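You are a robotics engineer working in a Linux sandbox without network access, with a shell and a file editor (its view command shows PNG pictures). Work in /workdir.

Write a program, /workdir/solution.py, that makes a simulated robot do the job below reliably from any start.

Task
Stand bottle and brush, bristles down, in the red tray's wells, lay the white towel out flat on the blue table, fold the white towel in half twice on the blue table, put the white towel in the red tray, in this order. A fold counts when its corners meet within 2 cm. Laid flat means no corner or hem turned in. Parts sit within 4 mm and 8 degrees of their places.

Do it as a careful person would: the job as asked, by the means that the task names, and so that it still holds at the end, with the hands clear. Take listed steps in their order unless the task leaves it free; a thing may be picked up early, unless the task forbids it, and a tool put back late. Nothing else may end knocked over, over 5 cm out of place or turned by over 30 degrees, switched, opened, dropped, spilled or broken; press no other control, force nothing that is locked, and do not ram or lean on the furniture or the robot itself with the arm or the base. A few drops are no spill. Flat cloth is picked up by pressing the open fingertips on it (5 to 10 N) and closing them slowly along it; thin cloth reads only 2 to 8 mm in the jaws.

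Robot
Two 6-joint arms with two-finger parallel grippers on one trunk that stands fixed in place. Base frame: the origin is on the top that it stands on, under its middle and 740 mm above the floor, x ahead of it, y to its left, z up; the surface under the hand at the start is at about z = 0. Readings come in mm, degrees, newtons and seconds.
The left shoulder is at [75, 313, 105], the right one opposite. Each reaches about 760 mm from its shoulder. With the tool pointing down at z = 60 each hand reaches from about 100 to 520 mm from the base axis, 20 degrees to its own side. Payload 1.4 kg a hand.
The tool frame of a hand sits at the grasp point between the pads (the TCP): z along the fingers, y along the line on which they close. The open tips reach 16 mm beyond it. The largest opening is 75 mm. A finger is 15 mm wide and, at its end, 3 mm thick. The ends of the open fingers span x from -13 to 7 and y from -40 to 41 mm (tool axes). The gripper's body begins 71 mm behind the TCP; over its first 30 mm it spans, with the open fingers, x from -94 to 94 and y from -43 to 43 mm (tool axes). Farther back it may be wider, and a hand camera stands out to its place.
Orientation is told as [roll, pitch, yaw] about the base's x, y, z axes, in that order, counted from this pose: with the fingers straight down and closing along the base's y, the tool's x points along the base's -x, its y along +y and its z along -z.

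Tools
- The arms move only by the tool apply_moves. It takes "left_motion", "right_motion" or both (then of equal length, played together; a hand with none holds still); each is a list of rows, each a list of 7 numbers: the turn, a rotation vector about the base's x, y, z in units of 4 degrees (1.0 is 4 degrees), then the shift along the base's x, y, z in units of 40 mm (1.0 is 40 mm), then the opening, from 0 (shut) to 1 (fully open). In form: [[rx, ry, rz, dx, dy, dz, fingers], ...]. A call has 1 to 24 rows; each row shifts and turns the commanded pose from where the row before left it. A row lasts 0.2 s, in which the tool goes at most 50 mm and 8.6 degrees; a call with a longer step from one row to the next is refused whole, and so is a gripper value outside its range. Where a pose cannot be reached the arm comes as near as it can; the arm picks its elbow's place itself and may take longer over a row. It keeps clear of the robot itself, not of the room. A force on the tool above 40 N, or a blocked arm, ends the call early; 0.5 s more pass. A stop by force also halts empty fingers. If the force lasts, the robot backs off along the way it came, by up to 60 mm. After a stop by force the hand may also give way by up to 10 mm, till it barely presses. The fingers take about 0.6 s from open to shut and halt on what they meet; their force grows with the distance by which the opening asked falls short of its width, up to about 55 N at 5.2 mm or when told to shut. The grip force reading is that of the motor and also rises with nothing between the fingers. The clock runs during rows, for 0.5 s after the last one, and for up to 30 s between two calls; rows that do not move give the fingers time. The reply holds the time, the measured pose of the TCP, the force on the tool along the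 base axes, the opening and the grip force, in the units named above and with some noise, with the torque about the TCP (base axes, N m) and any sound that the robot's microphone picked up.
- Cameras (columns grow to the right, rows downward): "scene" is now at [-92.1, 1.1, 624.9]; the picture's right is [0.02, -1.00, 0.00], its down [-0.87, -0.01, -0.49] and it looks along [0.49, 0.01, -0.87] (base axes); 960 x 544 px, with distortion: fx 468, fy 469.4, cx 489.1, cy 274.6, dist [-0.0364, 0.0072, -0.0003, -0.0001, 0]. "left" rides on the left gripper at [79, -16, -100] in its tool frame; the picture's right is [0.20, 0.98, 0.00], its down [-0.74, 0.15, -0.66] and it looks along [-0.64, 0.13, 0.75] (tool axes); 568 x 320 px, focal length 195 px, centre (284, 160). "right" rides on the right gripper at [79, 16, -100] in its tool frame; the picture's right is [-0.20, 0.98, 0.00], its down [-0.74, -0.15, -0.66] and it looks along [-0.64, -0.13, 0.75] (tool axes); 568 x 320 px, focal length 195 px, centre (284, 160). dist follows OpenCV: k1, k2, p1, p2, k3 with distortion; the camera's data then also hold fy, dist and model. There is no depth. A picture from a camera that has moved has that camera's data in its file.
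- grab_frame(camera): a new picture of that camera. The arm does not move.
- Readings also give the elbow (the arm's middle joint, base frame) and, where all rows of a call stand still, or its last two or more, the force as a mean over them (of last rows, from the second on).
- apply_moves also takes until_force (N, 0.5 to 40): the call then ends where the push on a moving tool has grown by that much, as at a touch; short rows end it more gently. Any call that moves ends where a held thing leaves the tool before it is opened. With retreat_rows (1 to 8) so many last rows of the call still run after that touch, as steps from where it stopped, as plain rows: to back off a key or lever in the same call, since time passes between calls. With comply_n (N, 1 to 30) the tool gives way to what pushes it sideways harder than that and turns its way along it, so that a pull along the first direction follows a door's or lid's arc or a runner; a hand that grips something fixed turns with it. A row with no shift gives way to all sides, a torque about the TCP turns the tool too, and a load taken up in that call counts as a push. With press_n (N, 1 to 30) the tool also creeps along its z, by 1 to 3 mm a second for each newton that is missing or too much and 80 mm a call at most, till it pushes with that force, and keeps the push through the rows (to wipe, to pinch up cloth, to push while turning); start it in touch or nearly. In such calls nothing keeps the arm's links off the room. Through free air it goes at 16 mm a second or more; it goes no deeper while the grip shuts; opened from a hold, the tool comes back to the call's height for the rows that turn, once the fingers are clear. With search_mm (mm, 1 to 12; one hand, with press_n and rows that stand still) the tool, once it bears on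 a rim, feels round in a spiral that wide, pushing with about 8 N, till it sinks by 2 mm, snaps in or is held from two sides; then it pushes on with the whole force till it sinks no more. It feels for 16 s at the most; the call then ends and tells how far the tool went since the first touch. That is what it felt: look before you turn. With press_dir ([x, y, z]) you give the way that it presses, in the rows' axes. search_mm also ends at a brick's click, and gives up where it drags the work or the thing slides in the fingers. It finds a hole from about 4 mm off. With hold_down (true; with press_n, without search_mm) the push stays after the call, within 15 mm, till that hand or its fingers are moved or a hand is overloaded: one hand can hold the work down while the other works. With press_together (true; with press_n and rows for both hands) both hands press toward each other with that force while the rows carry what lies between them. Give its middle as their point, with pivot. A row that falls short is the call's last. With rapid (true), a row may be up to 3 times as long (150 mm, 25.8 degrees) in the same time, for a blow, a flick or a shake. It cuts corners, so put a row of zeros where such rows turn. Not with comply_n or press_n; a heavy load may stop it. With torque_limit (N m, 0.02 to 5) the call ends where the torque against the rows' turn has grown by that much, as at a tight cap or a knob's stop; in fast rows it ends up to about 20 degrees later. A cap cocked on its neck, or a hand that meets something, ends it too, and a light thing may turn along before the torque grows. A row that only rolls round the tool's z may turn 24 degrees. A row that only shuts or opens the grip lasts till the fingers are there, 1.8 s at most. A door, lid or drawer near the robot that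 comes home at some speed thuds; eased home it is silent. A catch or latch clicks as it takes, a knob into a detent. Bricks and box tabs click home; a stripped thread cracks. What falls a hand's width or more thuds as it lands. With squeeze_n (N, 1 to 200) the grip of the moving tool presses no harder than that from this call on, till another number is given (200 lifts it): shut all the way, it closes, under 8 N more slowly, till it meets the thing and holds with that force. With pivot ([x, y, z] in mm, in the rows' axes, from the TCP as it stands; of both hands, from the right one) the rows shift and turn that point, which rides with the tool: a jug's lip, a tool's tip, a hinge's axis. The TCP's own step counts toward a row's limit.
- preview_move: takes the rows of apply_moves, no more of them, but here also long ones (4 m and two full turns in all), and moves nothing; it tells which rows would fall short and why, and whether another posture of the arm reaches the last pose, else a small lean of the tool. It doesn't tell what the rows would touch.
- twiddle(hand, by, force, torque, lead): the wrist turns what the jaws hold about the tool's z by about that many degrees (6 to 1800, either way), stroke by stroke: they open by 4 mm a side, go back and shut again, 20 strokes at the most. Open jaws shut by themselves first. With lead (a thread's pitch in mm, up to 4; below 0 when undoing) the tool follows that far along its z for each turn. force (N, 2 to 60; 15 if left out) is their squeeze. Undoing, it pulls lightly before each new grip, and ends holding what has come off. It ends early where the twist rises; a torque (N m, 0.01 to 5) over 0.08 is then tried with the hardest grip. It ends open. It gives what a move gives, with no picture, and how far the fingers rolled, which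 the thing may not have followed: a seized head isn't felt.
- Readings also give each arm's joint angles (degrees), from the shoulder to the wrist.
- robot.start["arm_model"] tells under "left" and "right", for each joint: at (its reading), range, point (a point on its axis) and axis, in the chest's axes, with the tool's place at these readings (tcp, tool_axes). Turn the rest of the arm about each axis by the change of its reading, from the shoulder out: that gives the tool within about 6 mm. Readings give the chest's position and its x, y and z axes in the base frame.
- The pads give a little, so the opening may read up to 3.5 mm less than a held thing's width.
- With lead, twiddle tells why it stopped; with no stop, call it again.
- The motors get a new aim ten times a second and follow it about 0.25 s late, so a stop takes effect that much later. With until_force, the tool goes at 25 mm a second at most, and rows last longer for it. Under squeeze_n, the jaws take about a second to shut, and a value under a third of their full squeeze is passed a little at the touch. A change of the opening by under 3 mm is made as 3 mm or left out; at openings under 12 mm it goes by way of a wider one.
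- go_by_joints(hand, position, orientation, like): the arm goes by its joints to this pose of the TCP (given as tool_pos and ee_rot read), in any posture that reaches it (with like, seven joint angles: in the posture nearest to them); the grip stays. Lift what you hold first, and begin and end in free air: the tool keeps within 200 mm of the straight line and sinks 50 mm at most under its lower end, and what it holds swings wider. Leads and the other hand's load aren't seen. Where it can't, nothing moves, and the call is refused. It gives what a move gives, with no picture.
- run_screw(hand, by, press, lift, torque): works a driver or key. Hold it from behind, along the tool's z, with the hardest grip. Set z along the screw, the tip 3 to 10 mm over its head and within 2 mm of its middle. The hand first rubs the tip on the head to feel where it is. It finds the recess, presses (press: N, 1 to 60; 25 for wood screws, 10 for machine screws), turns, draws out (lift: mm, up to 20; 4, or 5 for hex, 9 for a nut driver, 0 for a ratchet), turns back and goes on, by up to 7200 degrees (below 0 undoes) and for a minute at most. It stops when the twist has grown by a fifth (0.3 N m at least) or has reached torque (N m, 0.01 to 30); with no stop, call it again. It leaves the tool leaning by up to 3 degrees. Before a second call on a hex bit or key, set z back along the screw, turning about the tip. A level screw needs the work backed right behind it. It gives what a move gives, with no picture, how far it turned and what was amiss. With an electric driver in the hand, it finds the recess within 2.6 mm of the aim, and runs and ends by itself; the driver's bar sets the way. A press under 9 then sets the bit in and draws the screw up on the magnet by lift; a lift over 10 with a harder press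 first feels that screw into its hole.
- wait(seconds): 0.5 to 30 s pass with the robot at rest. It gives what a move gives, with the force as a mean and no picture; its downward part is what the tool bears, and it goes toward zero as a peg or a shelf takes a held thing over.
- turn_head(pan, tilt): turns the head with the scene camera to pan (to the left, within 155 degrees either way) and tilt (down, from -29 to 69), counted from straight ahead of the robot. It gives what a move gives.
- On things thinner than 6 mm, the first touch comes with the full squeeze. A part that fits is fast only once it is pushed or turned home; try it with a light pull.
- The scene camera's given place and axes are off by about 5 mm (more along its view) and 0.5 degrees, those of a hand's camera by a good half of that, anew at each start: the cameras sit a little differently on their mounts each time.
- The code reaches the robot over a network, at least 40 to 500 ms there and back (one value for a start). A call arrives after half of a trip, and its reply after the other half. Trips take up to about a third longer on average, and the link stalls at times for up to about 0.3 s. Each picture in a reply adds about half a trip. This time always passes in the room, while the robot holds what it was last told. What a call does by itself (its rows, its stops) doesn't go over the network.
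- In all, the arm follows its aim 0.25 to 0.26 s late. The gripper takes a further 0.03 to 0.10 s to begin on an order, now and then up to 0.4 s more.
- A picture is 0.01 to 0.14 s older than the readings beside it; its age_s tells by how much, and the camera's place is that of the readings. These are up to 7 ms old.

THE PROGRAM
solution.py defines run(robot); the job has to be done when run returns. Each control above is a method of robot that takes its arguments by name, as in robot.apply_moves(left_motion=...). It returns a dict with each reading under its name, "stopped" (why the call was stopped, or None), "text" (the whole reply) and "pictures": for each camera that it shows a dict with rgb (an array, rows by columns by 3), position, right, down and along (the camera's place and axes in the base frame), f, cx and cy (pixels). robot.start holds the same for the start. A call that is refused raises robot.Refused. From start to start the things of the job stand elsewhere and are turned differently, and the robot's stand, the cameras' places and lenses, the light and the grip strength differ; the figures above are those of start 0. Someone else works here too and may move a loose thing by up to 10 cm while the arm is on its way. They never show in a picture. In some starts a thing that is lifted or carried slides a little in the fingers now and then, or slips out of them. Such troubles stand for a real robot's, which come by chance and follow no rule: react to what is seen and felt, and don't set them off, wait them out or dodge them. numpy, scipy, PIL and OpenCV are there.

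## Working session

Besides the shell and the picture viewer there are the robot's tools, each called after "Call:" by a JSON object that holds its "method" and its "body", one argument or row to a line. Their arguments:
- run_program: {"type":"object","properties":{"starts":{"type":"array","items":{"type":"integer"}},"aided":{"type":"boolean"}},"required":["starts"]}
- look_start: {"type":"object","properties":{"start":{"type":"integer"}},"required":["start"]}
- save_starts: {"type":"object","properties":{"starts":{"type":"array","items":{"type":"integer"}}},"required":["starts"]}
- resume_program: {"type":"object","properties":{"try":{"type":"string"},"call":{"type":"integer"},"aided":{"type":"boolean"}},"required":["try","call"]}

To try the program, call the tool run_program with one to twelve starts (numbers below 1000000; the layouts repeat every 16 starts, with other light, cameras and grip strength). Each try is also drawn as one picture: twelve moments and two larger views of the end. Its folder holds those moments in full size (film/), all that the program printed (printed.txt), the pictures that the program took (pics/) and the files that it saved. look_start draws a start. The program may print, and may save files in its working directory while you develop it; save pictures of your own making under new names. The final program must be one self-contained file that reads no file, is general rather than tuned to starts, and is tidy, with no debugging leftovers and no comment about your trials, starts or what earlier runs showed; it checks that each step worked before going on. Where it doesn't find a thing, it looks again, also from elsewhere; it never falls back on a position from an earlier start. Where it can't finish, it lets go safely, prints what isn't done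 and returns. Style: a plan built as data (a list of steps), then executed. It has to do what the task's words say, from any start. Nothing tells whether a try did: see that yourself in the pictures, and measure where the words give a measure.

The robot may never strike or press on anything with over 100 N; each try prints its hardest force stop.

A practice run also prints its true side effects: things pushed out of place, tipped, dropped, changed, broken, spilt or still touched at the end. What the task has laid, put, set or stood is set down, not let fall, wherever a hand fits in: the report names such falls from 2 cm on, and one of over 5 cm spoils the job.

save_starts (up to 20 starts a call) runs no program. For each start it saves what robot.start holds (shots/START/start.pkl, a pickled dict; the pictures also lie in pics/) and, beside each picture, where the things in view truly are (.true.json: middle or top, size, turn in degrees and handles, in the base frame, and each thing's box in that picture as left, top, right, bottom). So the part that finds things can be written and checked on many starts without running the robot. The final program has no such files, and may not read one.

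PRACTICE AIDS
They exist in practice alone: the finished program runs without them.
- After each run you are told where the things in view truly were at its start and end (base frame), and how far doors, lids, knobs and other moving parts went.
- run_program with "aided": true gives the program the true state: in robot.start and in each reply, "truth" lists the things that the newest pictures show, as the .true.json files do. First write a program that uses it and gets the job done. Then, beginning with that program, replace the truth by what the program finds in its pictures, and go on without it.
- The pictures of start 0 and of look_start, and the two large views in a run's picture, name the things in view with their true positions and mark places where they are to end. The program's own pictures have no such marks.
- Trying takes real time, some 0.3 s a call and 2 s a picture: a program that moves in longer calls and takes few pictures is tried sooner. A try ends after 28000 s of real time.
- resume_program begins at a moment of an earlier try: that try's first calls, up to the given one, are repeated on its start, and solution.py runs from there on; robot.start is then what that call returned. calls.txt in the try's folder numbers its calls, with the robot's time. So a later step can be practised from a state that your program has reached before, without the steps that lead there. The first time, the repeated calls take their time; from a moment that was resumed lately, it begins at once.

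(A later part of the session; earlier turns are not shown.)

```bash
cd /workdir && cat src/h_towel.py src/z_plan.py
```

```text
# ---------------------------------------------------------------- seeing the towel

TOWEL_LENGTH, TOWEL_WIDTH = 420.0, 295.0


class Towel:
    """The towel's outline on the table, clockwise from above, as the scene camera sees it."""

    def __init__(self, outline):
        outline = outline[::-1] if cv2.contourArea(outline[:, :2].astype(np.float32), True) > 0 else outline
        self.outline = along_loop(outline, outline[:, :2], 1.0)[0]
        flat = self.outline[:, :2].astype(np.float32)
        self.area = cv2.contourArea(flat)
        self.ahead = heading(wrapped(cv2.minAreaRect(flat)[2], 90))
        self.left = left_of(self.ahead)
        self.far, self.near = ({hand: self.corner(way * self.ahead + side * self.left)[0]
                                for hand, side in zip(HANDS, (1, -1))} for way in (1, -1))

    def corner(self, direction):
        """The outline's outermost point toward a direction, and the ways along the outline from it."""
        index = int(np.argmax(self.outline @ direction))
        run = lambda steps: np.take(self.outline, index + steps, 0, mode="wrap")
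        return (at_height(run(0), 0), *(level(run(way * 110) - run(way * 20)) for way in (1, -1)))

    def edge(self, inside, direction):
        """Where the outline lies from a point within it toward a direction."""
        offsets = self.outline - at_height(inside, self.outline[0, 2])
        beside = (abs(offsets @ left_of(direction)) < 12) & (offsets @ direction > 0)
        if not beside.any():
            raise Trouble("the towel has not the shape that it should have")
        return at_height(inside, 0) + direction * np.median(offsets[beside] @ direction)

    def moved(self, shift):
        return Towel(self.outline + shift)

    def lengths(self):
        """From left to right, at the near and at the far edge."""
        return np.array([span(row["left"] - row["right"]) for row in (self.near, self.far)])

    def depths(self):
        """From near to far, at the left and at the right end."""
        return np.array([span(self.far[hand] - self.near[hand]) for hand in HANDS])

    def measures(self, length, depth):
        """Whether the outline has about this size; a bulging crease looks wider than it is."""
        excess = np.r_[self.lengths() - length, self.depths() - depth]
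        return bool(np.all((excess > -30) & (excess < 42)))

    def is_flat(self):
        """A turned-in corner or hem, or a ruck, shortens a side or takes from the area."""
        return (self.area > 0.957 * TOWEL_LENGTH * TOWEL_WIDTH and max(np.ptp(self.lengths()), np.ptp(self.depths())) < 20
                and 0.95 < self.depths().min() / self.lengths().max() * TOWEL_LENGTH / TOWEL_WIDTH < 1.1)


def find_towel(view, table, arms=()):
    """The largest white patch on the table; arms are points along the upper arms, which are white too."""
    white = view.mask("white") * (view.light > 0.25)
    for point in arms:
        radius = 42 * view.focal[0] / max((point - view.origin) @ view.axes[2], 100)
        cv2.circle(white, tuple(int(pixel) for pixel in view.project(point)), int(radius), 0, -1)
    points = grid(table[0] + [40, 2], table[1] + [25, 0], 1.0, 5)
    bright = cv2.morphologyEx((sample(white, view.project(points)) > 0.5).astype(np.uint8), cv2.MORPH_OPEN, np.ones((5, 5)))
    padded = cv2.morphologyEx(np.pad(bright, 20), cv2.MORPH_CLOSE, cv2.getStructuringElement(cv2.MORPH_ELLIPSE, (17, 17)))
    patches = blobs(padded[20:-20, 20:-20], 8000)
    if not patches:
        return None
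    contour = max(cv2.findContours(patches[0].astype(np.uint8), cv2.RETR_EXTERNAL, cv2.CHAIN_APPROX_NONE)[0], key=len)
    contour = cv2.approxPolyDP(contour, 1.0, True)[:, 0]
    return Towel(points[contour[:, 1], contour[:, 0]])


def survey_towel(cell, hands=HANDS):
    """The towel as it is seen with these hands parked."""
    cell.park(hands)
    arms = [point for hand in hands for point in np.linspace(ARM_FOOT[hand] + 105 * UP, cell.rig.now[hand + "_elbow"], 20)]
    return cell.survey(lambda view: find_towel(view, cell.table, arms), "towel", park=False)


def still_there(cell, towel):
    """Make sure that the bare table does not show where the towel lay."""
    view, ways = cell.look("scene"), np.roll(towel.outline, -12, 0) - np.roll(towel.outline, 12, 0)
    inside = towel.outline[None] - 9 * np.array([left_of(level(way)) for way in ways])
    bare = sample(view.mask("table") * (1 - view.mask("white")) * (view.light > -0.35), view.project(inside))
    NOTE('still there', round(float(bare.mean()), 3))  #D
    if bare.mean() > 0.12:
        raise Trouble("the towel has been moved")


def packet_end(cell):
    """The y, in the tray's axes, at which the white of the packet begins."""
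    view, points = cell.look("scene"), grid((-60, -230), (60, -60), 2.0, 18)
    white = sample(view.mask("white"), view.project(cell.tray[0] + points @ cell.tray[1].T)) > 0.5
    white = cv2.morphologyEx(white.astype(np.uint8), cv2.MORPH_OPEN, np.ones((5, 5)))
    return points[white.mean(1) > 0.25, 0, 1].min(initial=-60)


def corner_seen(cell, hand, guess, ahead, inward):
    """The end of the far hem near a guess, as a hand sees it."""
    view, points = cell.look(hand), grid(guess - 50, guess + 50, 0.5, 4 + sag(cell.rig.rotation(hand)))
    white = view.mask("white")
    hem = sample(white, view.project(points)) * sample(view.mask("table") * (1 - white), view.project(points + 6 * ahead))
    patches = blobs(cv2.morphologyEx((hem > 0.5).astype(np.uint8), cv2.MORPH_OPEN, np.ones((3, 3))), 150)
    if not patches:
        return guess
    corner = at_height(points[patches[0]][np.argmax(points[patches[0]] @ (ahead - inward))], 0)
    NOTE('corner', hand, guess, corner - guess)  #D
    return corner if abs(corner - guess).max() < 45 else guess


def end_beyond_fingers(cell, across):
    """How far the cloth under the right hand's fingertips reaches beyond them."""
    view, steps = cell.look("right"), np.arange(-8, 45, 0.5)
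    points = at_height(cell.rig.fingertips("right"), 8) + steps[:, None, None] * across \
        - np.arange(4, 14)[:, None] * left_of(across)
    bare = np.mean(sample(view.red - view.blue, view.project(points)) < 0.25, 1) > 0.5
    if not bare.any():
        raise Trouble("the towel's end is not where it was")
    return steps[bare].min()


def seen_by_hand(cell, hand, towel, spot, least=0.72):
    """Where a spot of the towel's outline lies for a hand, and by how much that hand must turn to be true to it."""
    view, half, slack = cell.look(hand), 70, 40
    marks = view.mask("white") - view.mask("table") * (1 - view.mask("white"))
    around = grid(spot - half - slack, spot + half + slack - 0.5, 1.0, 0)
    known = np.where(over_table(around, cell.table, 4), -1, around[..., 1] < cell.table[0, 1] - 14).astype(np.float32)
    cv2.fillPoly(known, [np.round(towel.outline[:, :2] - around[0, 0, :2]).astype(np.int32)], 1)
    window = grid((-half, -half), (half, half), 1.0, 4)
    weight = np.exp(-np.sum(window[..., :2] ** 2, 2) / 2 / 34 ** 2)
    steps = -grid((-slack, -slack), (slack + 1, slack + 1), 1.0, 0)
    seen = spot
    for _ in range(2):
        fits = []
        for twist in range(-10, 11, 2):
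            points = seen + window @ turn(UP * twist).T
            patch = (sample(marks, view.project(points)) * weight).astype(np.float32)
            match = cv2.matchTemplate(known, patch, cv2.TM_CCORR) / (abs(patch).sum() + 1e-6)
            places = seen + steps @ turn(UP * twist).T
            merit = match - 3e-5 * np.sum((places - spot) ** 2, 2) - 1e-4 * twist ** 2
            best = np.unravel_index(np.argmax(merit), merit.shape)
            fits.append((merit[best], match[best], places[best], twist))
        _, agreement, seen, twist = max(fits, key=lambda fit: fit[0])
    NOTE('hand sees', hand, spot, seen - spot, twist, round(agreement, 2))  #D
    if agreement < least:
        raise Trouble("the towel is not where it was")
    tool = at_height(cell.rig.position(hand), 0)
    return tool + turn(-UP * twist) @ (seen - tool), twist




# ---------------------------------------------------------------- the plan

# A step that builds on the one before is tried again only while that one's result still holds.
Step = namedtuple("Step", "name act worked tries builds_on_last")
PLAN = [
    Step("stand the bottle in its well",
         lambda cell: stand_part(cell, "bottle"), lambda cell: part_stands(cell, "bottle"), 8, False),
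    Step("stand the brush in its well",
         lambda cell: stand_part(cell, "brush"), lambda cell: part_stands(cell, "brush"), 8, False),
    Step("lay the towel out flat", flatten_towel, towel_lies_flat, 12, False),
    Step("fold the towel in half",
         fold_away, lambda cell: folded_to(cell, TOWEL_LENGTH, TOWEL_WIDTH / 2), 4, True),
    Step("draw the folded towel in line with the tray", draw_strip, strip_in_line, 5, True),
    Step("fold the towel in half again",
         fold_across, lambda cell: folded_to(cell, TOWEL_LENGTH / 2, TOWEL_WIDTH / 2), 4, True),
    Step("put the towel in the tray", stow_towel, towel_in_tray, 3, False),
]


def let_go(cell):
    """Set down whatever the hands hold, and take them away."""
    rig = cell.rig
    for hand in HANDS:
        if rig.gap[hand] == 0:
            rig.fingers([hand], 0, rows=2)
            if rig.opening(hand) > 12:
                rig.bear_down(hand, 4, floor=45)
            elif rig.opening(hand) > 0.7:
                rig.go(hand, at_height(rig.position(hand), 40), pace=10, until_force=12)
    rig.withdraw([hand for hand in HANDS if rig.gap[hand] == 0 or rig.position(hand)[2] < 170])


def attempt(cell, step):
    try:
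        NOTE('STEP', step.act.__name__); _WATCH[0] = step.name.split()[2] if 'stand' in step.name else 'towel'  #D
        step.act(cell)
    except (Trouble, cell.robot.Refused) as trouble:
        print(f"{step.name}: {trouble}")
        SHOW('trouble')  #D
        with suppress(Trouble, cell.robot.Refused):
            let_go(cell)


def holds(cell, step):
    try:
        return step.worked(cell)
    except (Trouble, cell.robot.Refused) as trouble:
        print(f"{step.name}: {trouble}")
        return False


def can_begin(cell, index):
    return not PLAN[index].builds_on_last or holds(cell, PLAN[index - 1])


def run(robot):
    cell, index, tries_left = Cell(robot), 0, [step.tries for step in PLAN]
    while index < len(PLAN) and tries_left[index]:
        tries_left[index] -= 1
        attempt(cell, PLAN[index])
        NOTE('CHECK', PLAN[index].name)  #D
        if holds(cell, PLAN[index]):
            index += 1
        elif not can_begin(cell, index):
            if not can_begin(cell, index - 1):
                break
            index -= 1
    if index < len(PLAN):
        print("Not done:", "; ".join(step.name for step in PLAN[index:]))
    NOTE('STEP end'); cell.look('scene')  #D
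```

```bash
cd /workdir && cat src/i_cloth.py
```

```text
# ---------------------------------------------------------------- handling the towel

# The opening to begin with, the inner fingertip's depth from the hem, the fingers' tilt toward the cloth, the push,
# and how well the hand's picture has to agree with the towel's outline.
Pinch = namedtuple("Pinch", "gap depth tilt force agreement")
FINE_PINCH, FIRM_PINCH = Pinch(32, 17, 17, 4, 0.72), Pinch(34, 18, 12, 5, 0.72)
MIDDLING_PINCH, DEEP_PINCH = Pinch(42, 27, 9, 5, 0.68), Pinch(50, 34, 10, 7, 0.5)
INWARD = {"left": -1, "right": 1}


def lowest_tip(rotation, gap):
    """How far the lower fingertip lies under the tool's point."""
    return abs(rotation[2, 1]) * gap / 2 - rotation[2] @ BETWEEN_TIPS


def tool_pose(hand, tips, rotation):
    """The pose that has the fingertips at a point, with the rotation or as near to it as the arm allows."""
    rotation = within_reach(hand, tips - rotation @ BETWEEN_TIPS + 8 * UP, rotation)
    return tips - rotation @ BETWEEN_TIPS, rotation


def touch_down(rig, hand, force):
    rig.nudge({hand: UP * (lowest_tip(rig.rotation(hand), rig.gap[hand]) + 5 - rig.position(hand)[2])},
              pace=6, until_force=12)
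    rig.press([hand], force)
    if rig.position(hand)[2] - lowest_tip(rig.rotation(hand), rig.gap[hand]) > 26:
        raise Trouble("the fingers have not come down to the table")


def pinch(cell, hand, towel, spot, aside, inward, yaw, style, hover=30.0, trust=(40, 40), error=0.0):
    """Pinch up the hem at aside from a spot of the outline; gives what seen_by_hand made of that spot.

    The spot is moved by the error already known, then by the hand's own sighting: by trust at most, along the hem
    and across it.
    """
    rig, spot = cell.rig, spot + error
    place = at_height(spot + aside + inward * style.depth / 2, hover + 25)
    outward = level(place - ARM_FOOT[hand])

    def pose(spot, twist):
        rotation = leaned(hand, place + 12 * outward, pointing(facing(yaw + twist), inward, style.tilt),
                          outward - min(outward @ inward, 0) * inward)
        if rotation is None:
            raise Trouble("the towel is out of reach")
        inner_tip = rotation @ (BETWEEN_TIPS + [0, np.sign(rotation[:, 1] @ inward) * style.gap / 2, 0])
        return at_height(spot + aside + inward * style.depth - turn(-UP * twist) @ inner_tip,
                         hover + lowest_tip(rotation, style.gap)), rotation

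    rig.travel({hand: pose(spot, 0)}, gap=style.gap)
    rig.settle({hand: pose(spot, 0)[0]}, 4.0)
    if all(rig.gap.values()):
        still_there(cell, towel)
    seen, twist = seen_by_hand(cell, hand, towel.moved(error), spot, style.agreement)
    spot = spot + sum(way * np.clip((seen - spot) @ way, -most, most) for way, most in zip((left_of(inward), inward), trust))
    rig.go(hand, *pose(spot, twist), pace=20)
    rig.settle({hand: pose(spot, twist)[0]}, 1.5)
    touch_down(rig, hand, style.force)
    SHOW('pressed', [hand])  #D
    count, still = int(style.gap / 8), (0 * UP, 0 * UP)
    closing = [(0 * UP, inward * 0.45 * style.gap / count, style.gap * (1 - row / count)) for row in range(1, count + 1)]
    rig.play({hand: [(*still, style.gap)] * 2 + closing + [(*still, 0)] * 3},
             press_n=style.force, press_dir=[0, 0, -1], squeeze_n=200)
    rig.fingers([hand], 0)
    rig.lift_off([hand])
    SHOW('pinched', [hand])  #D
    still_holding(rig, [hand])
    return spot, twist


def carry(rig, paths, pace):
    if not rig.move(paths, pace=pace):
        raise Trouble("a hand was stopped while it carried the towel")
    still_holding(rig, paths)


def slide(cell, towel, spots, ways):
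    """Press on the cloth at a spot for each hand and slide it along the table."""
    rig, hovers = cell.rig, {}
    for hand, yaw in zip(HANDS, (-120, -45)):
        farther = max(spots[hand], spots[hand] + ways[hand], key=lambda spot: span(spot - ARM_FOOT[hand]))
        hovers[hand] = tool_pose(hand, spots[hand] + 40 * UP, tool_pose(hand, farther + 40 * UP, facing(yaw))[1])
    rig.travel(hovers, gap=16)
    rig.settle({hand: hovers[hand][0] for hand in HANDS}, 4.0)
    still_there(cell, towel)
    for hand in HANDS:
        rig.nudge({hand: UP * (12 - rig.fingertips(hand)[2])}, pace=6, until_force=12)
    rig.press(HANDS, 5)
    SHOW('slide')  #D
    rig.nudge(ways, pace=12, press_n=5, press_dir=[0, 0, -1])
    SHOW('slid'); NOTE('ways', *ways.values())  #D
    rig.lift_off(HANDS)
    rig.shift(HANDS, 40 * UP, pace=20)


def towel_lane(cell, margin=23):
    """The y of the towel's left and right end where it lies between the tray and the blue table's right edge."""
    right = cell.table[0, 1] + margin
    return {"left": right + TOWEL_LENGTH, "right": right}


def nearest_hem(y, spare=0.0):
    """The least x at which the right hand can still work at a hem, with so much room to spare."""
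    return max(172.0 + spare, ARM_FOOT["right"][0] + np.sqrt(max((150 + spare) ** 2 - (y - ARM_FOOT["right"][1]) ** 2, 0)))


# ---------------------------------------------------------------- laying it flat

def take_long_edge(cell, towel):
    """Pull the towel's left edge straight by its far corner, then take its near corner too."""
    rig = cell.rig
    corner, _, back = towel.corner(heading(45))
    pinch(cell, "right", towel, corner, 40 * back, left_of(back), bearing(-back), DEEP_PINCH, hover=40, trust=(10, 10))
    start = rig.position("right")
    pulled = np.array([615.0, min(start[1], -110.0), 60.0])
    trailing = towel.corner(heading(140))[0]
    trailing = pulled + min(span(trailing - pulled), 385) * level(trailing - pulled)
    edge = -np.degrees(np.arcsin(np.clip((trailing[1] + 220) / 350, 0.5, 0.75)))
    swung = at_height(trailing + 350 * heading(edge), 70)
    carry(rig, {"right": [(start + 25 * UP, rig.rotation("right")), (pulled, facing(0)), (swung, facing(-30))]}, 15)

    for _ in range(5):
        towel = survey_towel(cell, ["left"])
        corner, _, short_edge = towel.corner(heading(edge + 140))
        crowding = corner[1] + 45 - cell.in_tray([0, -165, 0])[1]
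        if crowding > 0:
            carry(rig, {"right": [(rig.position("right") + heading(-62) * (1.6 * crowding + 15), facing(-30))]}, 15)
            continue
        try:
            pinch(cell, "left", towel, corner, 14 * left_of(short_edge), short_edge, bearing(short_edge) + 90, DEEP_PINCH)
            return
        except Trouble:
            rig.withdraw(["left"])
    raise Trouble("the towel's second corner could not be taken")


def take_near_corners(cell, towel, ahead, styles):
    """Pinch both near corners with the first style that holds; gives where each hand saw its corner, and its twist."""
    sightings = {}
    for hand, aside in zip(HANDS, (-13, 17)):
        for style in styles:
            try:
                sightings[hand] = pinch(cell, hand, towel, towel.near[hand], aside * left_of(ahead), ahead,
                                        bearing(ahead) - 90, style)
                break
            except Trouble:
                if cell.rig.gap[hand] or style is styles[-1]:
                    raise
                cell.rig.withdraw([hand])
    return sightings


def lay_towel(cell, margins, lag):
    """Hang the towel up by the held edge and lay it down away from the robot, the left hand behind by lag.

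    The loose hem is first dragged a little way, which pulls it out where it has landed tucked under.
    """
    rig, lane = cell.rig, towel_lane(cell)
    rows = {hand: lane[hand] + INWARD[hand] * margins[hand] for hand in HANDS}
    nearest = next(x for x in range(185, 300, 5)
                   if leaned("right", np.array([x, rows["right"], 325]), facing(-90)) is not None)
    hung = {"left": np.array([nearest - lag, rows["left"], 325]), "right": np.array([nearest, rows["right"], 325])}

    held = {hand: rig.position(hand) for hand in HANDS}
    yaws = {hand: yaw_of(rig.rotation(hand)) for hand in HANDS}
    first, last = (points["right"] - points["left"] for points in (held, hung))
    centre, goal = held["left"] + first / 2, np.array([340, hung["left"][1] + last[1] / 2, 325])
    paths = {hand: [] for hand in HANDS}
    for share in np.arange(1, 9) / 8:
        half = heading(bearing(first) * (1 - share) + bearing(last) * share) \
            * (span(first) * (1 - share) + span(last) * share) / 2
        point = centre + (goal - centre) * [share, share, share ** 0.6]
        for hand in HANDS:
            paths[hand].append((point + INWARD[hand] * half, facing(yaws[hand] * (1 - share) - 90 * share)))
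    carry(rig, paths, 25)

    cell.look('scene')  #D
    stations = (60, 330), (0, 325), (5, 288), (45, 271), (103, 256), (148, 216), (203, 153), (256, 88), (296, 48), (328, 35)
    carry(rig, {hand: [(at_height(hung[hand] + [x, 0, 0], z), facing(-90)) for x, z in stations] for hand in HANDS}, 19)
    SHOW('laid')  #D
    rig.fingers(HANDS, 45, rows=2)
    rig.shift(HANDS, [22, 0, 5], 70 * UP, pace=14)


def smooth_towel(cell, towel):
    """Draw the towel square and taut by two corners."""
    lane, nearest = towel_lane(cell), min(corner[0] for corner in towel.near.values())
    least = nearest_hem(lane["right"], 16)
    if nearest > least + 8:
        corners, outward, x = towel.near, -towel.ahead, max(min(nearest - 35, 220), least)
    else:
        corners, outward = towel.far, towel.ahead
        x = min(max(max(corner[0] for corner in towel.far.values()) + 20, least + TOWEL_WIDTH + 10), 535)
    slide(cell, towel, {hand: corners[hand] - 30 * outward + 32 * INWARD[hand] * towel.left for hand in HANDS},
          {hand: np.array([x, lane[hand] - 4 * INWARD[hand], 0]) - corners[hand] for hand in HANDS})


def flatten_towel(cell):
    """Spread a crumpled towel; smooth one that is laid out, or turn it over where smoothing is not enough."""
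    towel = survey_towel(cell)
    spread, before, cell.towel_was = towel.area / TOWEL_LENGTH / TOWEL_WIDTH, cell.towel_was, None
    if spread < 0.78 or towel.lengths().min() < 0.8 * TOWEL_LENGTH:
        take_long_edge(cell, towel)
        lay_towel(cell, {"left": 18, "right": 36}, 55 if cell.rig.opening("left") > 3.9 else 12)
        cell.towel_was = "laid"
    elif before == "smoothed" and not towel.is_flat() or before == "laid" and spread < 0.93:
        take_near_corners(cell, towel, towel.ahead, (MIDDLING_PINCH, DEEP_PINCH))
        lay_towel(cell, {"left": 12, "right": 12}, 5)
        cell.towel_was = "laid"
    else:
        smooth_towel(cell, towel)
        cell.towel_was = "smoothed"


def towel_lies_flat(cell):
    """Flat, all on the blue table, and with room for a hand at both near corners."""
    towel = survey_towel(cell)
    NOTE('flat', towel.lengths(), towel.depths(), towel.is_flat(), round(towel.area / TOWEL_LENGTH / TOWEL_WIDTH, 3))  #D
    return towel.is_flat() and over_table(towel.outline, cell.table, 3).all() and abs(bearing(towel.ahead)) < 5 \
        and towel.near["left"][1] < cell.in_tray([0, -165, 0])[1] - 18 \
        and towel.near["right"][0] > nearest_hem(towel.near["right"][1], 6)


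# ---------------------------------------------------------------- folding and stowing it

def fold_away(cell):
    """First fold: both hands lay the near corners on the far ones.

    They stop short by the lip that unrolls from the fingers. The upper layer is laid a little to the right,
    for it comes out longer on the inside of the second fold.
    """
    rig, towel = cell.rig, survey_towel(cell)
    ahead = level(sum(towel.far.values()) - sum(towel.near.values()))
    inward = {hand: INWARD[hand] * left_of(ahead) for hand in HANDS}
    offsets = {"left": 27 * inward["left"] - 13 * ahead, "right": 11 * inward["right"] - 10.5 * ahead}
    room = min(towel.near["right"][0] - nearest_hem(towel.near["right"][1]), towel.near["left"][0] - 160)
    pull = -ahead * np.clip(room, 8, 85)
    starts, far, twists = {}, {}, {}
    for hand, (near, twists[hand]) in take_near_corners(cell, towel, ahead, (FINE_PINCH, FIRM_PINCH, MIDDLING_PINCH)).items():
        starts[hand] = near + (offsets[hand] @ inward[hand]) * inward[hand] + pull
        far[hand] = towel.far[hand] + near - towel.near[hand] + pull
        NOTE('held', hand, rig.fingertips(hand) - near)  #D
    cell.look('scene')  #D

    def pose(hand, share, z):
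        tips = at_height(starts[hand] + share * (far[hand] + offsets[hand] - starts[hand]), z)
        position, rotation = tool_pose(hand, tips, facing(bearing(ahead) - 90 + twists[hand]))
        return position + UP * share * sag(rotation), rotation

    def arc(*stations):
        return {hand: [pose(hand, *station) for station in stations] for hand in HANDS}

    def sight():
        """Follow the far corners; gives by how much the fingertips miss their marks."""
        far.update({hand: corner_seen(cell, hand, far[hand], ahead, inward[hand]) for hand in HANDS})
        return max(abs((far[hand] + offsets[hand] - rig.fingertips(hand)) @ ahead) for hand in HANDS)

    def close_in(share, z, within):
        carry(rig, arc((share, z)), 10)
        rig.settle({hand: pose(hand, share, z)[0] for hand in HANDS}, within)

    carry(rig, arc((0.0, 16)), 8)
    SHOW('pulled'); cell.look('scene')  #D
    carry(rig, arc((0.08, 45), (0.28, 88), (0.5, 103), (0.7, 84), (0.8, 58), (0.86, 44)), 16)
    sight()
    close_in(0.965, 30, 2.0)
    sight()
    close_in(1.0, 20, 1.5)
    if sight() > 1.5:
        NOTE('chase')  #D
        carry(rig, arc((1.0, 34)), 10)
        close_in(1.0, 20, 1.2)
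    SHOW('over'); NOTE('tips', rig.fingertips('left'), rig.fingertips('right')); cell.look('left'); cell.look('right'); cell.look('scene')  #D
    rig.play({hand: [(0 * UP, 4 * ahead, gap) for gap in (14, 28)] for hand in HANDS})
    rig.shift(HANDS, 14 * ahead + 6 * UP, 70 * UP, pace=12)


def folded_to(cell, length, depth):
    towel = survey_towel(cell)
    NOTE('size', towel.lengths(), towel.depths())  #D
    return towel.measures(length, depth)


def draw_strip(cell):
    """Slide the folded strip in line with the tray, with room for a hand between them."""
    towel, lane = survey_towel(cell), towel_lane(cell, 18)
    length, back = towel.lengths().mean(), towel.depths().mean() / 2 - 38
    ends = {hand: (towel.near[hand] + towel.far[hand]) / 2 for hand in HANDS}
    goals = {hand: np.array([cell.tray[0][0] - 3, lane["right"] + length * (hand == "left"), 0]) for hand in HANDS}
    along = level(ends["left"] - ends["right"])
    spots = {hand: ends[hand] + 60 * INWARD[hand] * along + back * left_of(along) for hand in HANDS}
    slide(cell, towel, spots, {hand: goals[hand] + [-back, 60 * INWARD[hand], 0] - spots[hand] for hand in HANDS})


def strip_in_line(cell):
    towel = survey_towel(cell)
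    ends = {hand: (towel.near[hand] + towel.far[hand]) / 2 for hand in HANDS}
    NOTE('in line', *ends.values())  #D
    return towel.measures(TOWEL_LENGTH, TOWEL_WIDTH / 2) and all(abs(end[0] - cell.tray[0][0]) < 24 for end in ends.values()) \
        and ends["left"][1] < cell.in_tray([0, -165, 0])[1] - 36 and over_table(towel.outline, cell.table, 0).all()


def fold_across(cell):
    """Second fold: the right hand lays the strip's left end on its right end, crease on crease."""
    rig, towel = cell.rig, survey_towel(cell)
    across = level(towel.far["right"] + towel.near["right"] - towel.far["left"] - towel.near["left"])
    ahead, grip = left_of(across), 80
    marks, middles = {}, {}
    for hand, outward in (("left", -across), ("right", across)):
        crease = towel.edge(towel.near[hand] + 40 * ahead - 35 * outward, -ahead)
        marks[hand], middles[hand] = (towel.edge(crease + depth * ahead, outward) for depth in (20, grip))

    def pose(tips, twist, tilt, lean=0.0):
        return tool_pose("right", tips, pointing(pointing(facing(bearing(ahead) + twist), ahead, lean), -across, tilt))

    def sight(end, tilt):
        rig.travel({"right": pose(marks[end] + 10 * ahead + 36 * UP, 0, tilt)}, gap=12)
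        seen, twist = seen_by_hand(cell, "right", towel, marks[end])
        return seen - marks[end], twist

    def reach(tips, twist):
        rig.go("right", *pose(tips, twist, 40), pace=10)
        rig.settle({"right": pose(tips, twist, 40)[0]}, 1.2)

    end_error, last_twist = sight("right", 40)
    target, last_twist = middles["right"] + end_error - 2 * ahead - 9 * across + 26 * UP, last_twist - 7
    reach(target, last_twist)
    beyond = end_beyond_fingers(cell, across)
    NOTE('dry', beyond, rig.fingertips('right') - target)  #D
    target = target + across * ((rig.fingertips("right") - target) @ across + beyond - 9)
    error = sight("left", -MIDDLING_PINCH.tilt)[0]
    source, twist = pinch(cell, "right", towel, middles["left"], 0 * UP, across, bearing(ahead), MIDDLING_PINCH,
                          hover=34, trust=(0, 20), error=error)
    start, lean = rig.fingertips("right"), max(np.degrees(np.arcsin(rig.rotation("right")[:, 2] @ ahead)) - 3, 0)
    target = target + ahead * (0.6 * lean + 0.4 * (source - middles["left"] - end_error) @ ahead)
    NOTE('held', start - source); cell.look('scene')  #D

    def arc(*stations):
        return {"right": [pose(at_height(start + share * (target - start), z), twist + share * (last_twist - twist), tilt, lean)
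                          for share, z, tilt in stations]}

    carry(rig, arc((0.08, 62, -8), (0.28, 127, 0), (0.5, 156, 15), (0.7, 137, 30), (0.86, 96, 40), (0.94, 56, 40)), 16)
    SHOW('short', ['right']); cell.look('scene'); cell.look('right')  #D
    carry(rig, arc((1.0, 26, 40)), 10)
    rig.settle({"right": arc((1.0, 26, 40))["right"][0][0]}, 1.2)
    with suppress(Trouble): NOTE('beyond', end_beyond_fingers(cell, across))  #D
    SHOW('over', ['right']); NOTE('tips', rig.fingertips('right'), target); cell.look('right'); cell.look('scene')  #D
    rig.fingers(["right"], 22, rows=2)
    rig.shift(["right"], 25 * across + 15 * UP, 10 * across + 55 * UP, pace=12)


def scoop_crease(cell, towel, crease):
    """Slide the left hand's lower finger under the packet's crease and close on all its layers."""
    rig, inward, gap = cell.rig, -towel.left, 54
    rotation = pointing(facing(bearing(towel.ahead)), inward, 63)
    hover = crease - 25 * inward + 25 * UP - rotation @ (BETWEEN_TIPS + [0, gap / 2, 0])
    rig.travel({"left": (hover, rotation)}, gap=gap)
    rig.settle({"left": hover}, 2.5)
    still_there(cell, towel)
    touch_down(rig, "left", 4)
    floor = rig.position("left")[2]
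    rig.lift_off(["left"], 2)
    rig.nudge({"left": 22 * inward}, pace=7.5)
    rig.bear_down("left", 2, floor + 2.5, rows=4)
    rig.nudge({"left": 15 * inward + 2 * UP}, pace=5)
    SHOW('under', ['left']); cell.look('left')  #D
    rig.play({"left": [(0 * UP, -1.2 * UP * (20 < opening < 46), opening) for opening in (*range(gap - 4, 20, -4), 14, 7, 0, 0)]})


def nip_crease(cell, crease):
    """Take the packet's crease from above, as is needed where it lies by or in the tray."""
    rig = cell.rig
    if cell.from_tray(crease)[1] > 70:
        raise Trouble("no hand fits between the towel and the wells")
    rig.travel({"left": tool_pose("left", crease + cell.tray_shift + [0, -10, 80], facing(0))}, gap=44)
    rig.nudge({"left": -55 * UP}, pace=6, until_force=12)
    rig.press(["left"], 5, rows=10)
    rig.fingers(["left"], 0, rows=7, press_n=5, press_dir=[0, 0, -1])
    rig.fingers(["left"], 0, rows=2)


def stow_towel(cell):
    """Take the packet by its crease and draw it over the rim into the tray, until its open end is inside too."""
    rig, towel = cell.rig, survey_towel(cell)
    crease = towel.edge((sum(towel.near.values()) + sum(towel.far.values())) / 4, towel.left)
    if cell.from_tray(crease)[1] < -320:
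        scoop_crease(cell, towel, crease)
    else:
        nip_crease(cell, crease)
    rig.lift_off(["left"])
    SHOW('crease', ['left']); cell.look('scene'); cell.look('left')  #D
    still_holding(rig, ["left"])

    def poses(*stations):
        return [(cell.in_tray([0, y, z]) + cell.tray_shift, pointing(facing(0), heading(-90), tilt))
                for y, z, tilt in stations if y > min(cell.from_tray(crease)[1], 10)]

    lifted = rig.position("left") + [0, 25, 28], pointing(rig.rotation("left"), heading(90), 13)
    carry(rig, {"left": [lifted] + poses((-250, 85, 35), (-180, 125, 30), (-80, 135, 30))}, 14)
    SHOW('raised', ['left']); cell.look('scene')  #D
    carry(rig, {"left": poses((-20, 108, 30), (20, 75, 15), (42, 46, 0))}, 14)
    more = 0.0
    for _ in range(2):
        more = np.clip(more - 136 - packet_end(cell), more, 40)
        NOTE('more', more)  #D
        carry(rig, {"left": poses((42 + more, 46, -0.6 * more))}, 10)
    SHOW('stowed', ['left']); cell.look('scene')  #D
    rig.fingers(["left"], 36)
    rig.shift(["left"], [0, -10 - more, 90], pace=15)


def towel_in_tray(cell):
    outline = cell.from_tray(survey_towel(cell).outline)
    NOTE('in tray', outline.min(0), outline.max(0))  #D
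    return bool(np.all((outline[:, :2] > [-110, -163]) & (outline[:, :2] < [130, 112])))
```

```bash
cd /workdir && cat dev/mk2.sh dev/final.sh dev/dbg2.py dev/pres.py dev/p12.py dev/p4.py dev/off.py; ls dev; nproc
```

```text
#!/bin/bash
# debug build without extra pictures
cd /workdir; cat src/[a-z]_*.py | sed -E "/#D\$/{s/; cell\.look\('[a-z]+'\)//g; /^ *cell\.look\('[a-z]+'\)  #D/d; /with suppress\(Trouble\): NOTE/d}" > solution.py; cat dev/dbg2.py dev/$1.py >> solution.py; python3 -c "import ast;ast.parse(open('solution.py').read())"; grep -n "look('" solution.py; date
#!/bin/bash
cd /workdir; python3 - <<'P'
import glob,re
s='\n\n\n'.join(open(f).read().strip('\n') for f in sorted(glob.glob('src/[a-z]_*.py')))
s='\n'.join(l for l in s.split('\n') if not l.endswith('#D')).rstrip('\n')+'\n'
s=re.sub(r'\n{4,}','\n\n\n',s)
open('solution.py','w').write(s)
P
python3 -m pyflakes solution.py; python3 -c "import ast;ast.parse(open('solution.py').read())"; grep -n "NOTE\|SHOW\|_WATCH\|VAR\b\|look('" solution.py; wc solution.py; awk 'length>125' solution.py; date

# ---- development hooks
import pickle as _pk, builtins as _bi
np.set_printoptions(suppress=True, precision=1, linewidth=200)
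_LOG=[]; _F=[None]; _RIG=[None]
def NOTE(*a):
    if _F[0] is None: _F[0]=open('notes.txt','w')
    _bi.print(f"{_RIG[0].now['clock']:6.1f}",*a,file=_F[0],flush=True)
def SHOW(tag,hs=HANDS):
    n=_RIG[0].now
    NOTE(tag,*[f"{h[0].upper()} {n[h+'_tool_pos']} {n[h+'_ee_rot']} F{n[h+'_contact_force']} o{n[h+'_opening']} g{n[h+'_finger_force']}" for h in hs],(n['stopped'] or '')[:60],*[v for k,v in n.items() if 'reach' in k])
def _look(self,camera):
    r=self.robot.grab_frame(camera=camera); p=r['pictures'][camera]
    t=r.get('truth'); t=t if isinstance(t,list) or t is None else t['things']
    tag=f'{len(_LOG):03d}'
    cv2.imwrite(f'{tag}_{camera}.png',p['rgb'][:,:,::-1])
    q={k:v for k,v in p.items() if k!='rgb'}
    if camera in HANDS: q['position']=np.array(q['position'])+self.rig.rotation(camera) @ self.camera_offsets[camera]
    _LOG.append((tag,camera,q,{k:v for k,v in self.rig.now.items() if k not in('pictures','text')},t))
    _pk.dump(_LOG,open('log.pkl','wb'))
    self.truth=t; o=''
    for x in t or []:
        if 'towel' in x['name'] and _WATCH[0]=='towel': o+=f" {np.array(x['own_corners']).astype(int).tolist()} top {x['top_z']} open {x['lies_open']}"
        elif _WATCH[0] in x['name']: o+=f" {x['centre']} yaw {x.get('yaw')} tilt {x.get('tilt')}"
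    NOTE('look',tag,camera,o)
    return View(dict(q,rgb=p['rgb']))
_WATCH=['bottle']
Cell.look=_look
_init=Rig.__init__
VAR=[0]
def _init2(self,robot): _init(self,robot); _RIG[0]=self; VAR[0]=int(np.asarray(robot.start['pictures']['scene']['rgb'],np.int64).sum()%997 if 'scene' in robot.start.get('pictures',{}) else 0)
Rig.__init__=_init2
_play=Rig.play
def _play2(self,steps,**k):
    ok=_play(self,steps,**k)
    if not ok: SHOW('CUT',list(steps))
    return ok
Rig.play=_play2
def _truth_line(r):
    t=r.get('truth'); t=t if isinstance(t,list) or t is None else t['things']; o=''
    for x in t or []:
        if 'towel' in x['name'] and _WATCH[0]=='towel': o+=f" {np.array(x['own_corners']).astype(int).tolist()} top {x['top_z']}"
        elif _WATCH[0] in x['name']: o+=f" {x['centre']} yaw {x.get('yaw')} tilt {x.get('tilt')}"
        if x['name']=='red tray' and 'centre' in x: o+=f" tray {x['centre'][:2]}"
    return o
_T=[None]
def _play3(self,steps,**k):
    ok=_play2(self,steps,**k); n=self.now
    if _T[0] is None: _T[0]=open('trace.txt','w')
    _bi.print(f"{n['clock']:6.1f}",*[f"{h[0].upper()} {n[h+'_tool_pos']} {n[h+'_ee_rot']} o{n[h+'_opening']}" for h in steps],'rows',len(next(iter(steps.values()))),k or '',_truth_line(n),file=_T[0],flush=True)
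    return ok
Rig.play=_play3

_cinit=Cell.__init__
def _cinit2(self,robot):
    pics=robot.start.setdefault('pictures',{})
    for h in HANDS:
        if h not in pics: pics[h]=robot.grab_frame(camera=h)['pictures'][h]
    _cinit(self,robot)
Cell.__init__=_cinit2

_cinit=Cell.__init__
def _cinit2(self,robot):
    pics=robot.start.setdefault('pictures',{})
    for h in HANDS:
        if h not in pics: pics[h]=robot.grab_frame(camera=h)['pictures'][h]
    _cinit(self,robot)
Cell.__init__=_cinit2
PLAN[1:]=[]; PLAN[0]=PLAN[0]._replace(tries=2)
import sys,pickle,json,glob,os
NOTE=print
for f in sorted(os.path.basename(x)[:-3] for x in glob.glob('/workdir/src/[a-y]_*.py')):
    if os.path.exists(f'/workdir/src/{f}.py'): exec(open(f'/workdir/src/{f}.py').read())
np.set_printoptions(suppress=True, precision=1, linewidth=200)
def logged(run):
    d=glob.glob(f'/workdir/runs/{run:03d}_*')[0] if isinstance(run,int) else run
    out={}
    for tag,c,p,n,t in pickle.load(open(d+'/log.pkl','rb')):
        p=dict(p); p['rgb']=cv2.imread(f'{d}/{tag}_{c}.png')[:,:,::-1].copy(); out[f'{tag}_{c}']=(p,n,t)
    return out
def shot(s):
    d=pickle.load(open(f'/workdir/shots/{s}/start.pkl','rb'))
    return d,json.load(open(f'/workdir/shots/{s}/pics/000_scene.true.json'))['things']
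def save(ims,cols,path='/tmp/a.png'):
    ims=[np.clip(i if i.ndim==3 else np.dstack([i]*3),0,255).astype(np.uint8) for i in ims]
    H=max(i.shape[0] for i in ims); W=max(i.shape[1] for i in ims)
    S=np.zeros((H*((len(ims)+cols-1)//cols),W*cols,3),np.uint8)
    for k,i in enumerate(ims): S[k//cols*H:k//cols*H+i.shape[0],k%cols*W:k%cols*W+i.shape[1]]=i
    cv2.imwrite(path,S[:,:,::-1])
def overlay(view,items,box=None,k=2):
    im=cv2.resize(view.rgb,None,fx=k,fy=k,interpolation=cv2.INTER_CUBIC).copy()
    for shape,p,R in items:
        for q in (view.project(shape.edges(view,p,R)[0])+.5)*k-.5:
            if abs(q).max()<1e4: im[int(np.clip(round(q[1]),0,im.shape[0]-1)),int(np.clip(round(q[0]),0,im.shape[1]-1))]=(255,255,0)
    return im if box is None else im[box[1]*k:box[3]*k,box[0]*k:box[2]*k]
def tru(t,n):
    x=[q for q in t if n in q['name']]
    return x[-1] if x else None
def hand(n,h='left'):
    return np.array(n[h+'_tool_pos'],float),Rotation.from_euler('xyz',n[h+'_ee_rot'],degrees=True).as_matrix()@FINGERS_DOWN
callat.py
chk.py
dbg.py
dbg2.py
e1.py
e10.py
e11.py
e12.py
e13.py
e14.py
e15.py
e2.py
e3.py
e4.py
e5.py
e6.py
e7.py
e8.py
e9.py
f1.py
f1hand.py
f1reg.py
f1reg2.py
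f2.py
f2hand.py
f2opt.py
f2pic.py
f2r.sh
f2reg.py
fallen.py
fallen2.py
final.sh
fv.py
fvpic.py
grips.py
kin.py
lastscenes.py
lay.py
laypic.py
lib0.py
low.py
low2.py
low3.py
lying.py
mk.sh
mk2.sh
off.py
ov1.py
ov2.py
p1.py
p10.py
p11.py
p12.py
p13.py
p2.py
p3.py
p4.py
p5.py
p6.py
p7.py
p8.py
p9.py
pr.py
pr2.py
pr3.py
pr4.py
pres.py
pv.py
pv2.py
rep.sh
sag.py
seq.py
sheet.py
st.py
stow.py
sum.py
tray.py
trayfit.py
traymv.py
x.py
zoom.py
2
```

```bash
cd /workdir && cat dev/fallen2.py; cat runs/054_*/notes.txt | cut -c1-220; ls runs/054_*
```

```text
exec(open('/workdir/dev/off.py').read())
from multiprocessing import Pool
def f(d):
    L=logged(d); ks=list(L); v=View(L[ks[0]][0]); table=find_table(v); tray=find_tray(v); o=d[-12:]
    firsts=[b for a,b in zip(ks,ks[1:]) if 'scene' in a and 'left' in b][:2]
    for name,k,sl in (('bottle',ks[0],.3),('brush',ks[0],.3),*zip(PARTS,firsts,(3,3))):
        v=View(L[k][0]); a=find_standing(v,PARTS[name],table,sl); b=find_fallen(v,PARTS[name],table,sl,tray)
        o+=f" | {name} {k[4:]} {a and round(a[2],2)} {b and (round(b[2],2),round(np.degrees(np.arccos(b[1][2,2]))))}"
    return o
with Pool(6) as p: print(*p.map(f,sorted(glob.glob('/workdir/runs/049_*')+glob.glob('/workdir/runs/051_*'))),sep='\n')
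  44.4 STEP <lambda>
  44.4 look 000 scene  [352.0, 484.0, 19.0] yaw -125.0 tilt 90
  44.4 find bottle None (0.79, array([397.9, 458.6,  16.3]), array([-81.7,  57.7,  -0.3]))
  54.9 look 001 left  [352.0, 484.0, 19.0] yaw -125.0 tilt 90
  54.9 find bottle None (0.7, array([351.3, 503.1,  14.6]), array([ 88.8, -45.9,   2.7]))
  58.1 look 002 left  [352.0, 484.0, 19.0] yaw -125.0 tilt 90
  58.1 find bottle None (0.82, array([406.1, 450.6,  13.2]), array([-83.4,  41.2,  36.7]))
  62.7 look 003 left  [352.0, 484.0, 19.0] yaw -125.0 tilt 90
  62.7 find bottle 0.51 (0.68, array([416.5, 467.1,  19.6]), array([-89.3,  44.9,  -3.3]))
  62.7 straddle [ 14.9  14.3 154.3] 0.01
  67.0 look 004 left  [354.0, 484.0, 19.0] yaw -129.0 tilt 90
  67.0 straddle [2.8 2.2 1. ] 0.09
  72.9 look 005 left  [354.0, 484.0, 19.0] yaw -129.0 tilt 90
  72.9 straddle [ 5.6  0.9 -1.5] 0.01
  78.8 look 006 left  [354.0, 484.0, 19.0] yaw -129.0 tilt 90
  78.8 straddle [ 6.2  0.7 -3.3] -0.01
  84.9 look 007 left  [354.0, 484.0, 19.0] yaw -129.0 tilt 90
  84.9 straddle [ 1.3 -1.6 -3.4] 0.0
  90.8 look 008 left  [354.0, 484.0, 19.0] yaw -129.0 tilt 90
  90.8 quarter [3.38]
 100.0 swung L [401.6, 471.5, 166.4] [0.0, -19.3, -31.2] F[-4.5, -2.3, -4.2] o21.5 g3.5 
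 101.7 look 009 left  [423.0, 452.0, 122.0] yaw -135.0 tilt 22
 101.7 hangs [451.6 445.2  79.7] [-45.5  24.9  85.5]
 109.4 look 010 left  [233.0, 372.0, 103.0] yaw -129.0 tilt 23
 109.4 tray fit 0.56 13.4
 109.4 seat bottle 0 False 53.1 [-36.9  19.2 -19.5] [11.8 25.8  0. ] 0.0
 116.6 look 011 left  [228.0, 384.0, 96.0] yaw -131.0 tilt 3
 116.6 tray fit 0.6 10.2
 116.6 seat bottle 0 False 37.5 [-6.3 -6.3 -3.9] [-2.1  0.6  0. ] 0.0
 119.7 look 012 left  [222.0, 379.0, 93.0] yaw -131.0 tilt 3
 119.7 tray fit 0.58 10.0
 119.7 seat bottle 0 False 33.3 [-0.3 -0.7  0.3] [-2.   0.2  0. ] 0.0
 129.3 sunk 26.799999999999983
 129.3 tray shift [ -1.9 -10.    0. ]
 132.6 CHECK stand the bottle in its well
 137.9 look 013 scene  [220.0, 381.0, 66.0] yaw -131.0 tilt 0
 137.9 in well bottle [-0.6  1.2  0.4] 0.58
 137.9 STEP end
000_scene.png
001_left.png
002_left.png
003_left.png
004_left.png
005_left.png
006_left.png
007_left.png
008_left.png
009_left.png
010_left.png
011_left.png
012_left.png
013_scene.png
calls.txt
film
film.png
log.pkl
notes.txt
pics
printed.txt
solution.py
trace.txt
```

```bash
cd /workdir && cat dev/fallen.py; cat dev/lying.py; cat dev/p13.py | tail -3; cat dev/callat.py
```

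```text
exec(open('/workdir/dev/off.py').read())
import time
ims=[]
for d in ('052_start126','052_start121','048_start126','051_start205','051_start210','048_start113','047_start111','048_start121'):
    L=logged('/workdir/runs/'+d); ks=[k for k in L if 'scene' in k]; table=find_table(View(L[ks[0]][0])); tray=find_tray(View(L[ks[0]][0]))
    for k in ks[-5:-3]+[k for k in L if "left" in k][-2:]:
        p,n,t=L[k]; v=View(p); 
        for name in PARTS:
            b=tru(t,name)
            if not b or not b['tilt']: continue
            t0=time.time(); sl=0.3 if "scene" in k else 3.0; up=find_standing(v,PARTS[name],table,sl); f=find_fallen(v,PARTS[name],table,sl,tray)
            print(d,k,name,b['centre'],b['tilt'],'upright',up and round(up[2],2),f and (f[0]+f[1][:,2]*PARTS[name].height/2-b['centre'],round(np.degrees(np.arccos(f[1][2,2]))),round(bearing(f[1][:,2])),round(f[2],2)),round(time.time()-t0,1))
exec(open('/workdir/dev/off.py').read())
def low(p,R): return (HAND_BALLS[2:,:3]@R.T+p)[:,2].__sub__(HAND_BALLS[2:,3])[[i for i in range(len(HAND_BALLS)-2) if i not in (6,7)]].min()
print('pick: max lean toward foot (flip a/b) for d = 0..330')
for x,y in ((180,430),(250,420),(350,480),(450,450),(550,400),(250,100),(250,250),(330,250),(420,300),(550,250),(450,100),(540,0),(400,-50)):
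    row=[]
    for d in range(0,360,30):
        o=[]
        for flip in (0,180):
            ok=[l for l in range(-40,46,5) for R in [pointing(facing(d+flip),heading(d),l)] for p in [np.array([x,y,19.])] if reaches('left',p,R) and reaches('left',p+UP*40,R) and low(p,R)>4]
            o.append(f'{max(ok):3d}' if ok else '  .')
        row.append('/'.join(o))
    print(x,y,' '.join(row))
print('stand: max lean for lean direction, camera low/high')
for x,y,z in ((220,331,105),(220,231,105),(220,431,105),(450,300,101),(450,150,101)):
    row=[]
    for d in range(0,360,30):
        o=[]
        for flip in (0,180):
            ok=[l for l in range(0,100,5) for R in [pointing(facing(d+flip),heading(d),l)] for p in [np.array([x,y,z])] if reaches('left',p,R) and reaches('left',p+UP*40,R) and low(p,R)>4]
            o.append(f'{max(ok):3d}' if ok else '  .')
        row.append('/'.join(o))
    print(x,y,' '.join(row))
    _cinit(self,robot)
Cell.__init__=_cinit2
PLAN[:]=[PLAN[1]._replace(tries=2)]
import sys,re
run,step=sys.argv[1:3]
for s in sys.argv[3:]:
    d=f'/workdir/runs/{run}_start{s}'
    t=[float(l.split()[0]) for l in open(d+'/notes.txt') if 'STEP '+step in l][0]
    L=open(d+'/calls.txt').read().split('\n')
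    print(s,t,[l[:60] for l in L if re.match(r'\s*\d+',l) and abs(float(re.findall(r'[\d.]+',l)[1])-t)<1.6])
```

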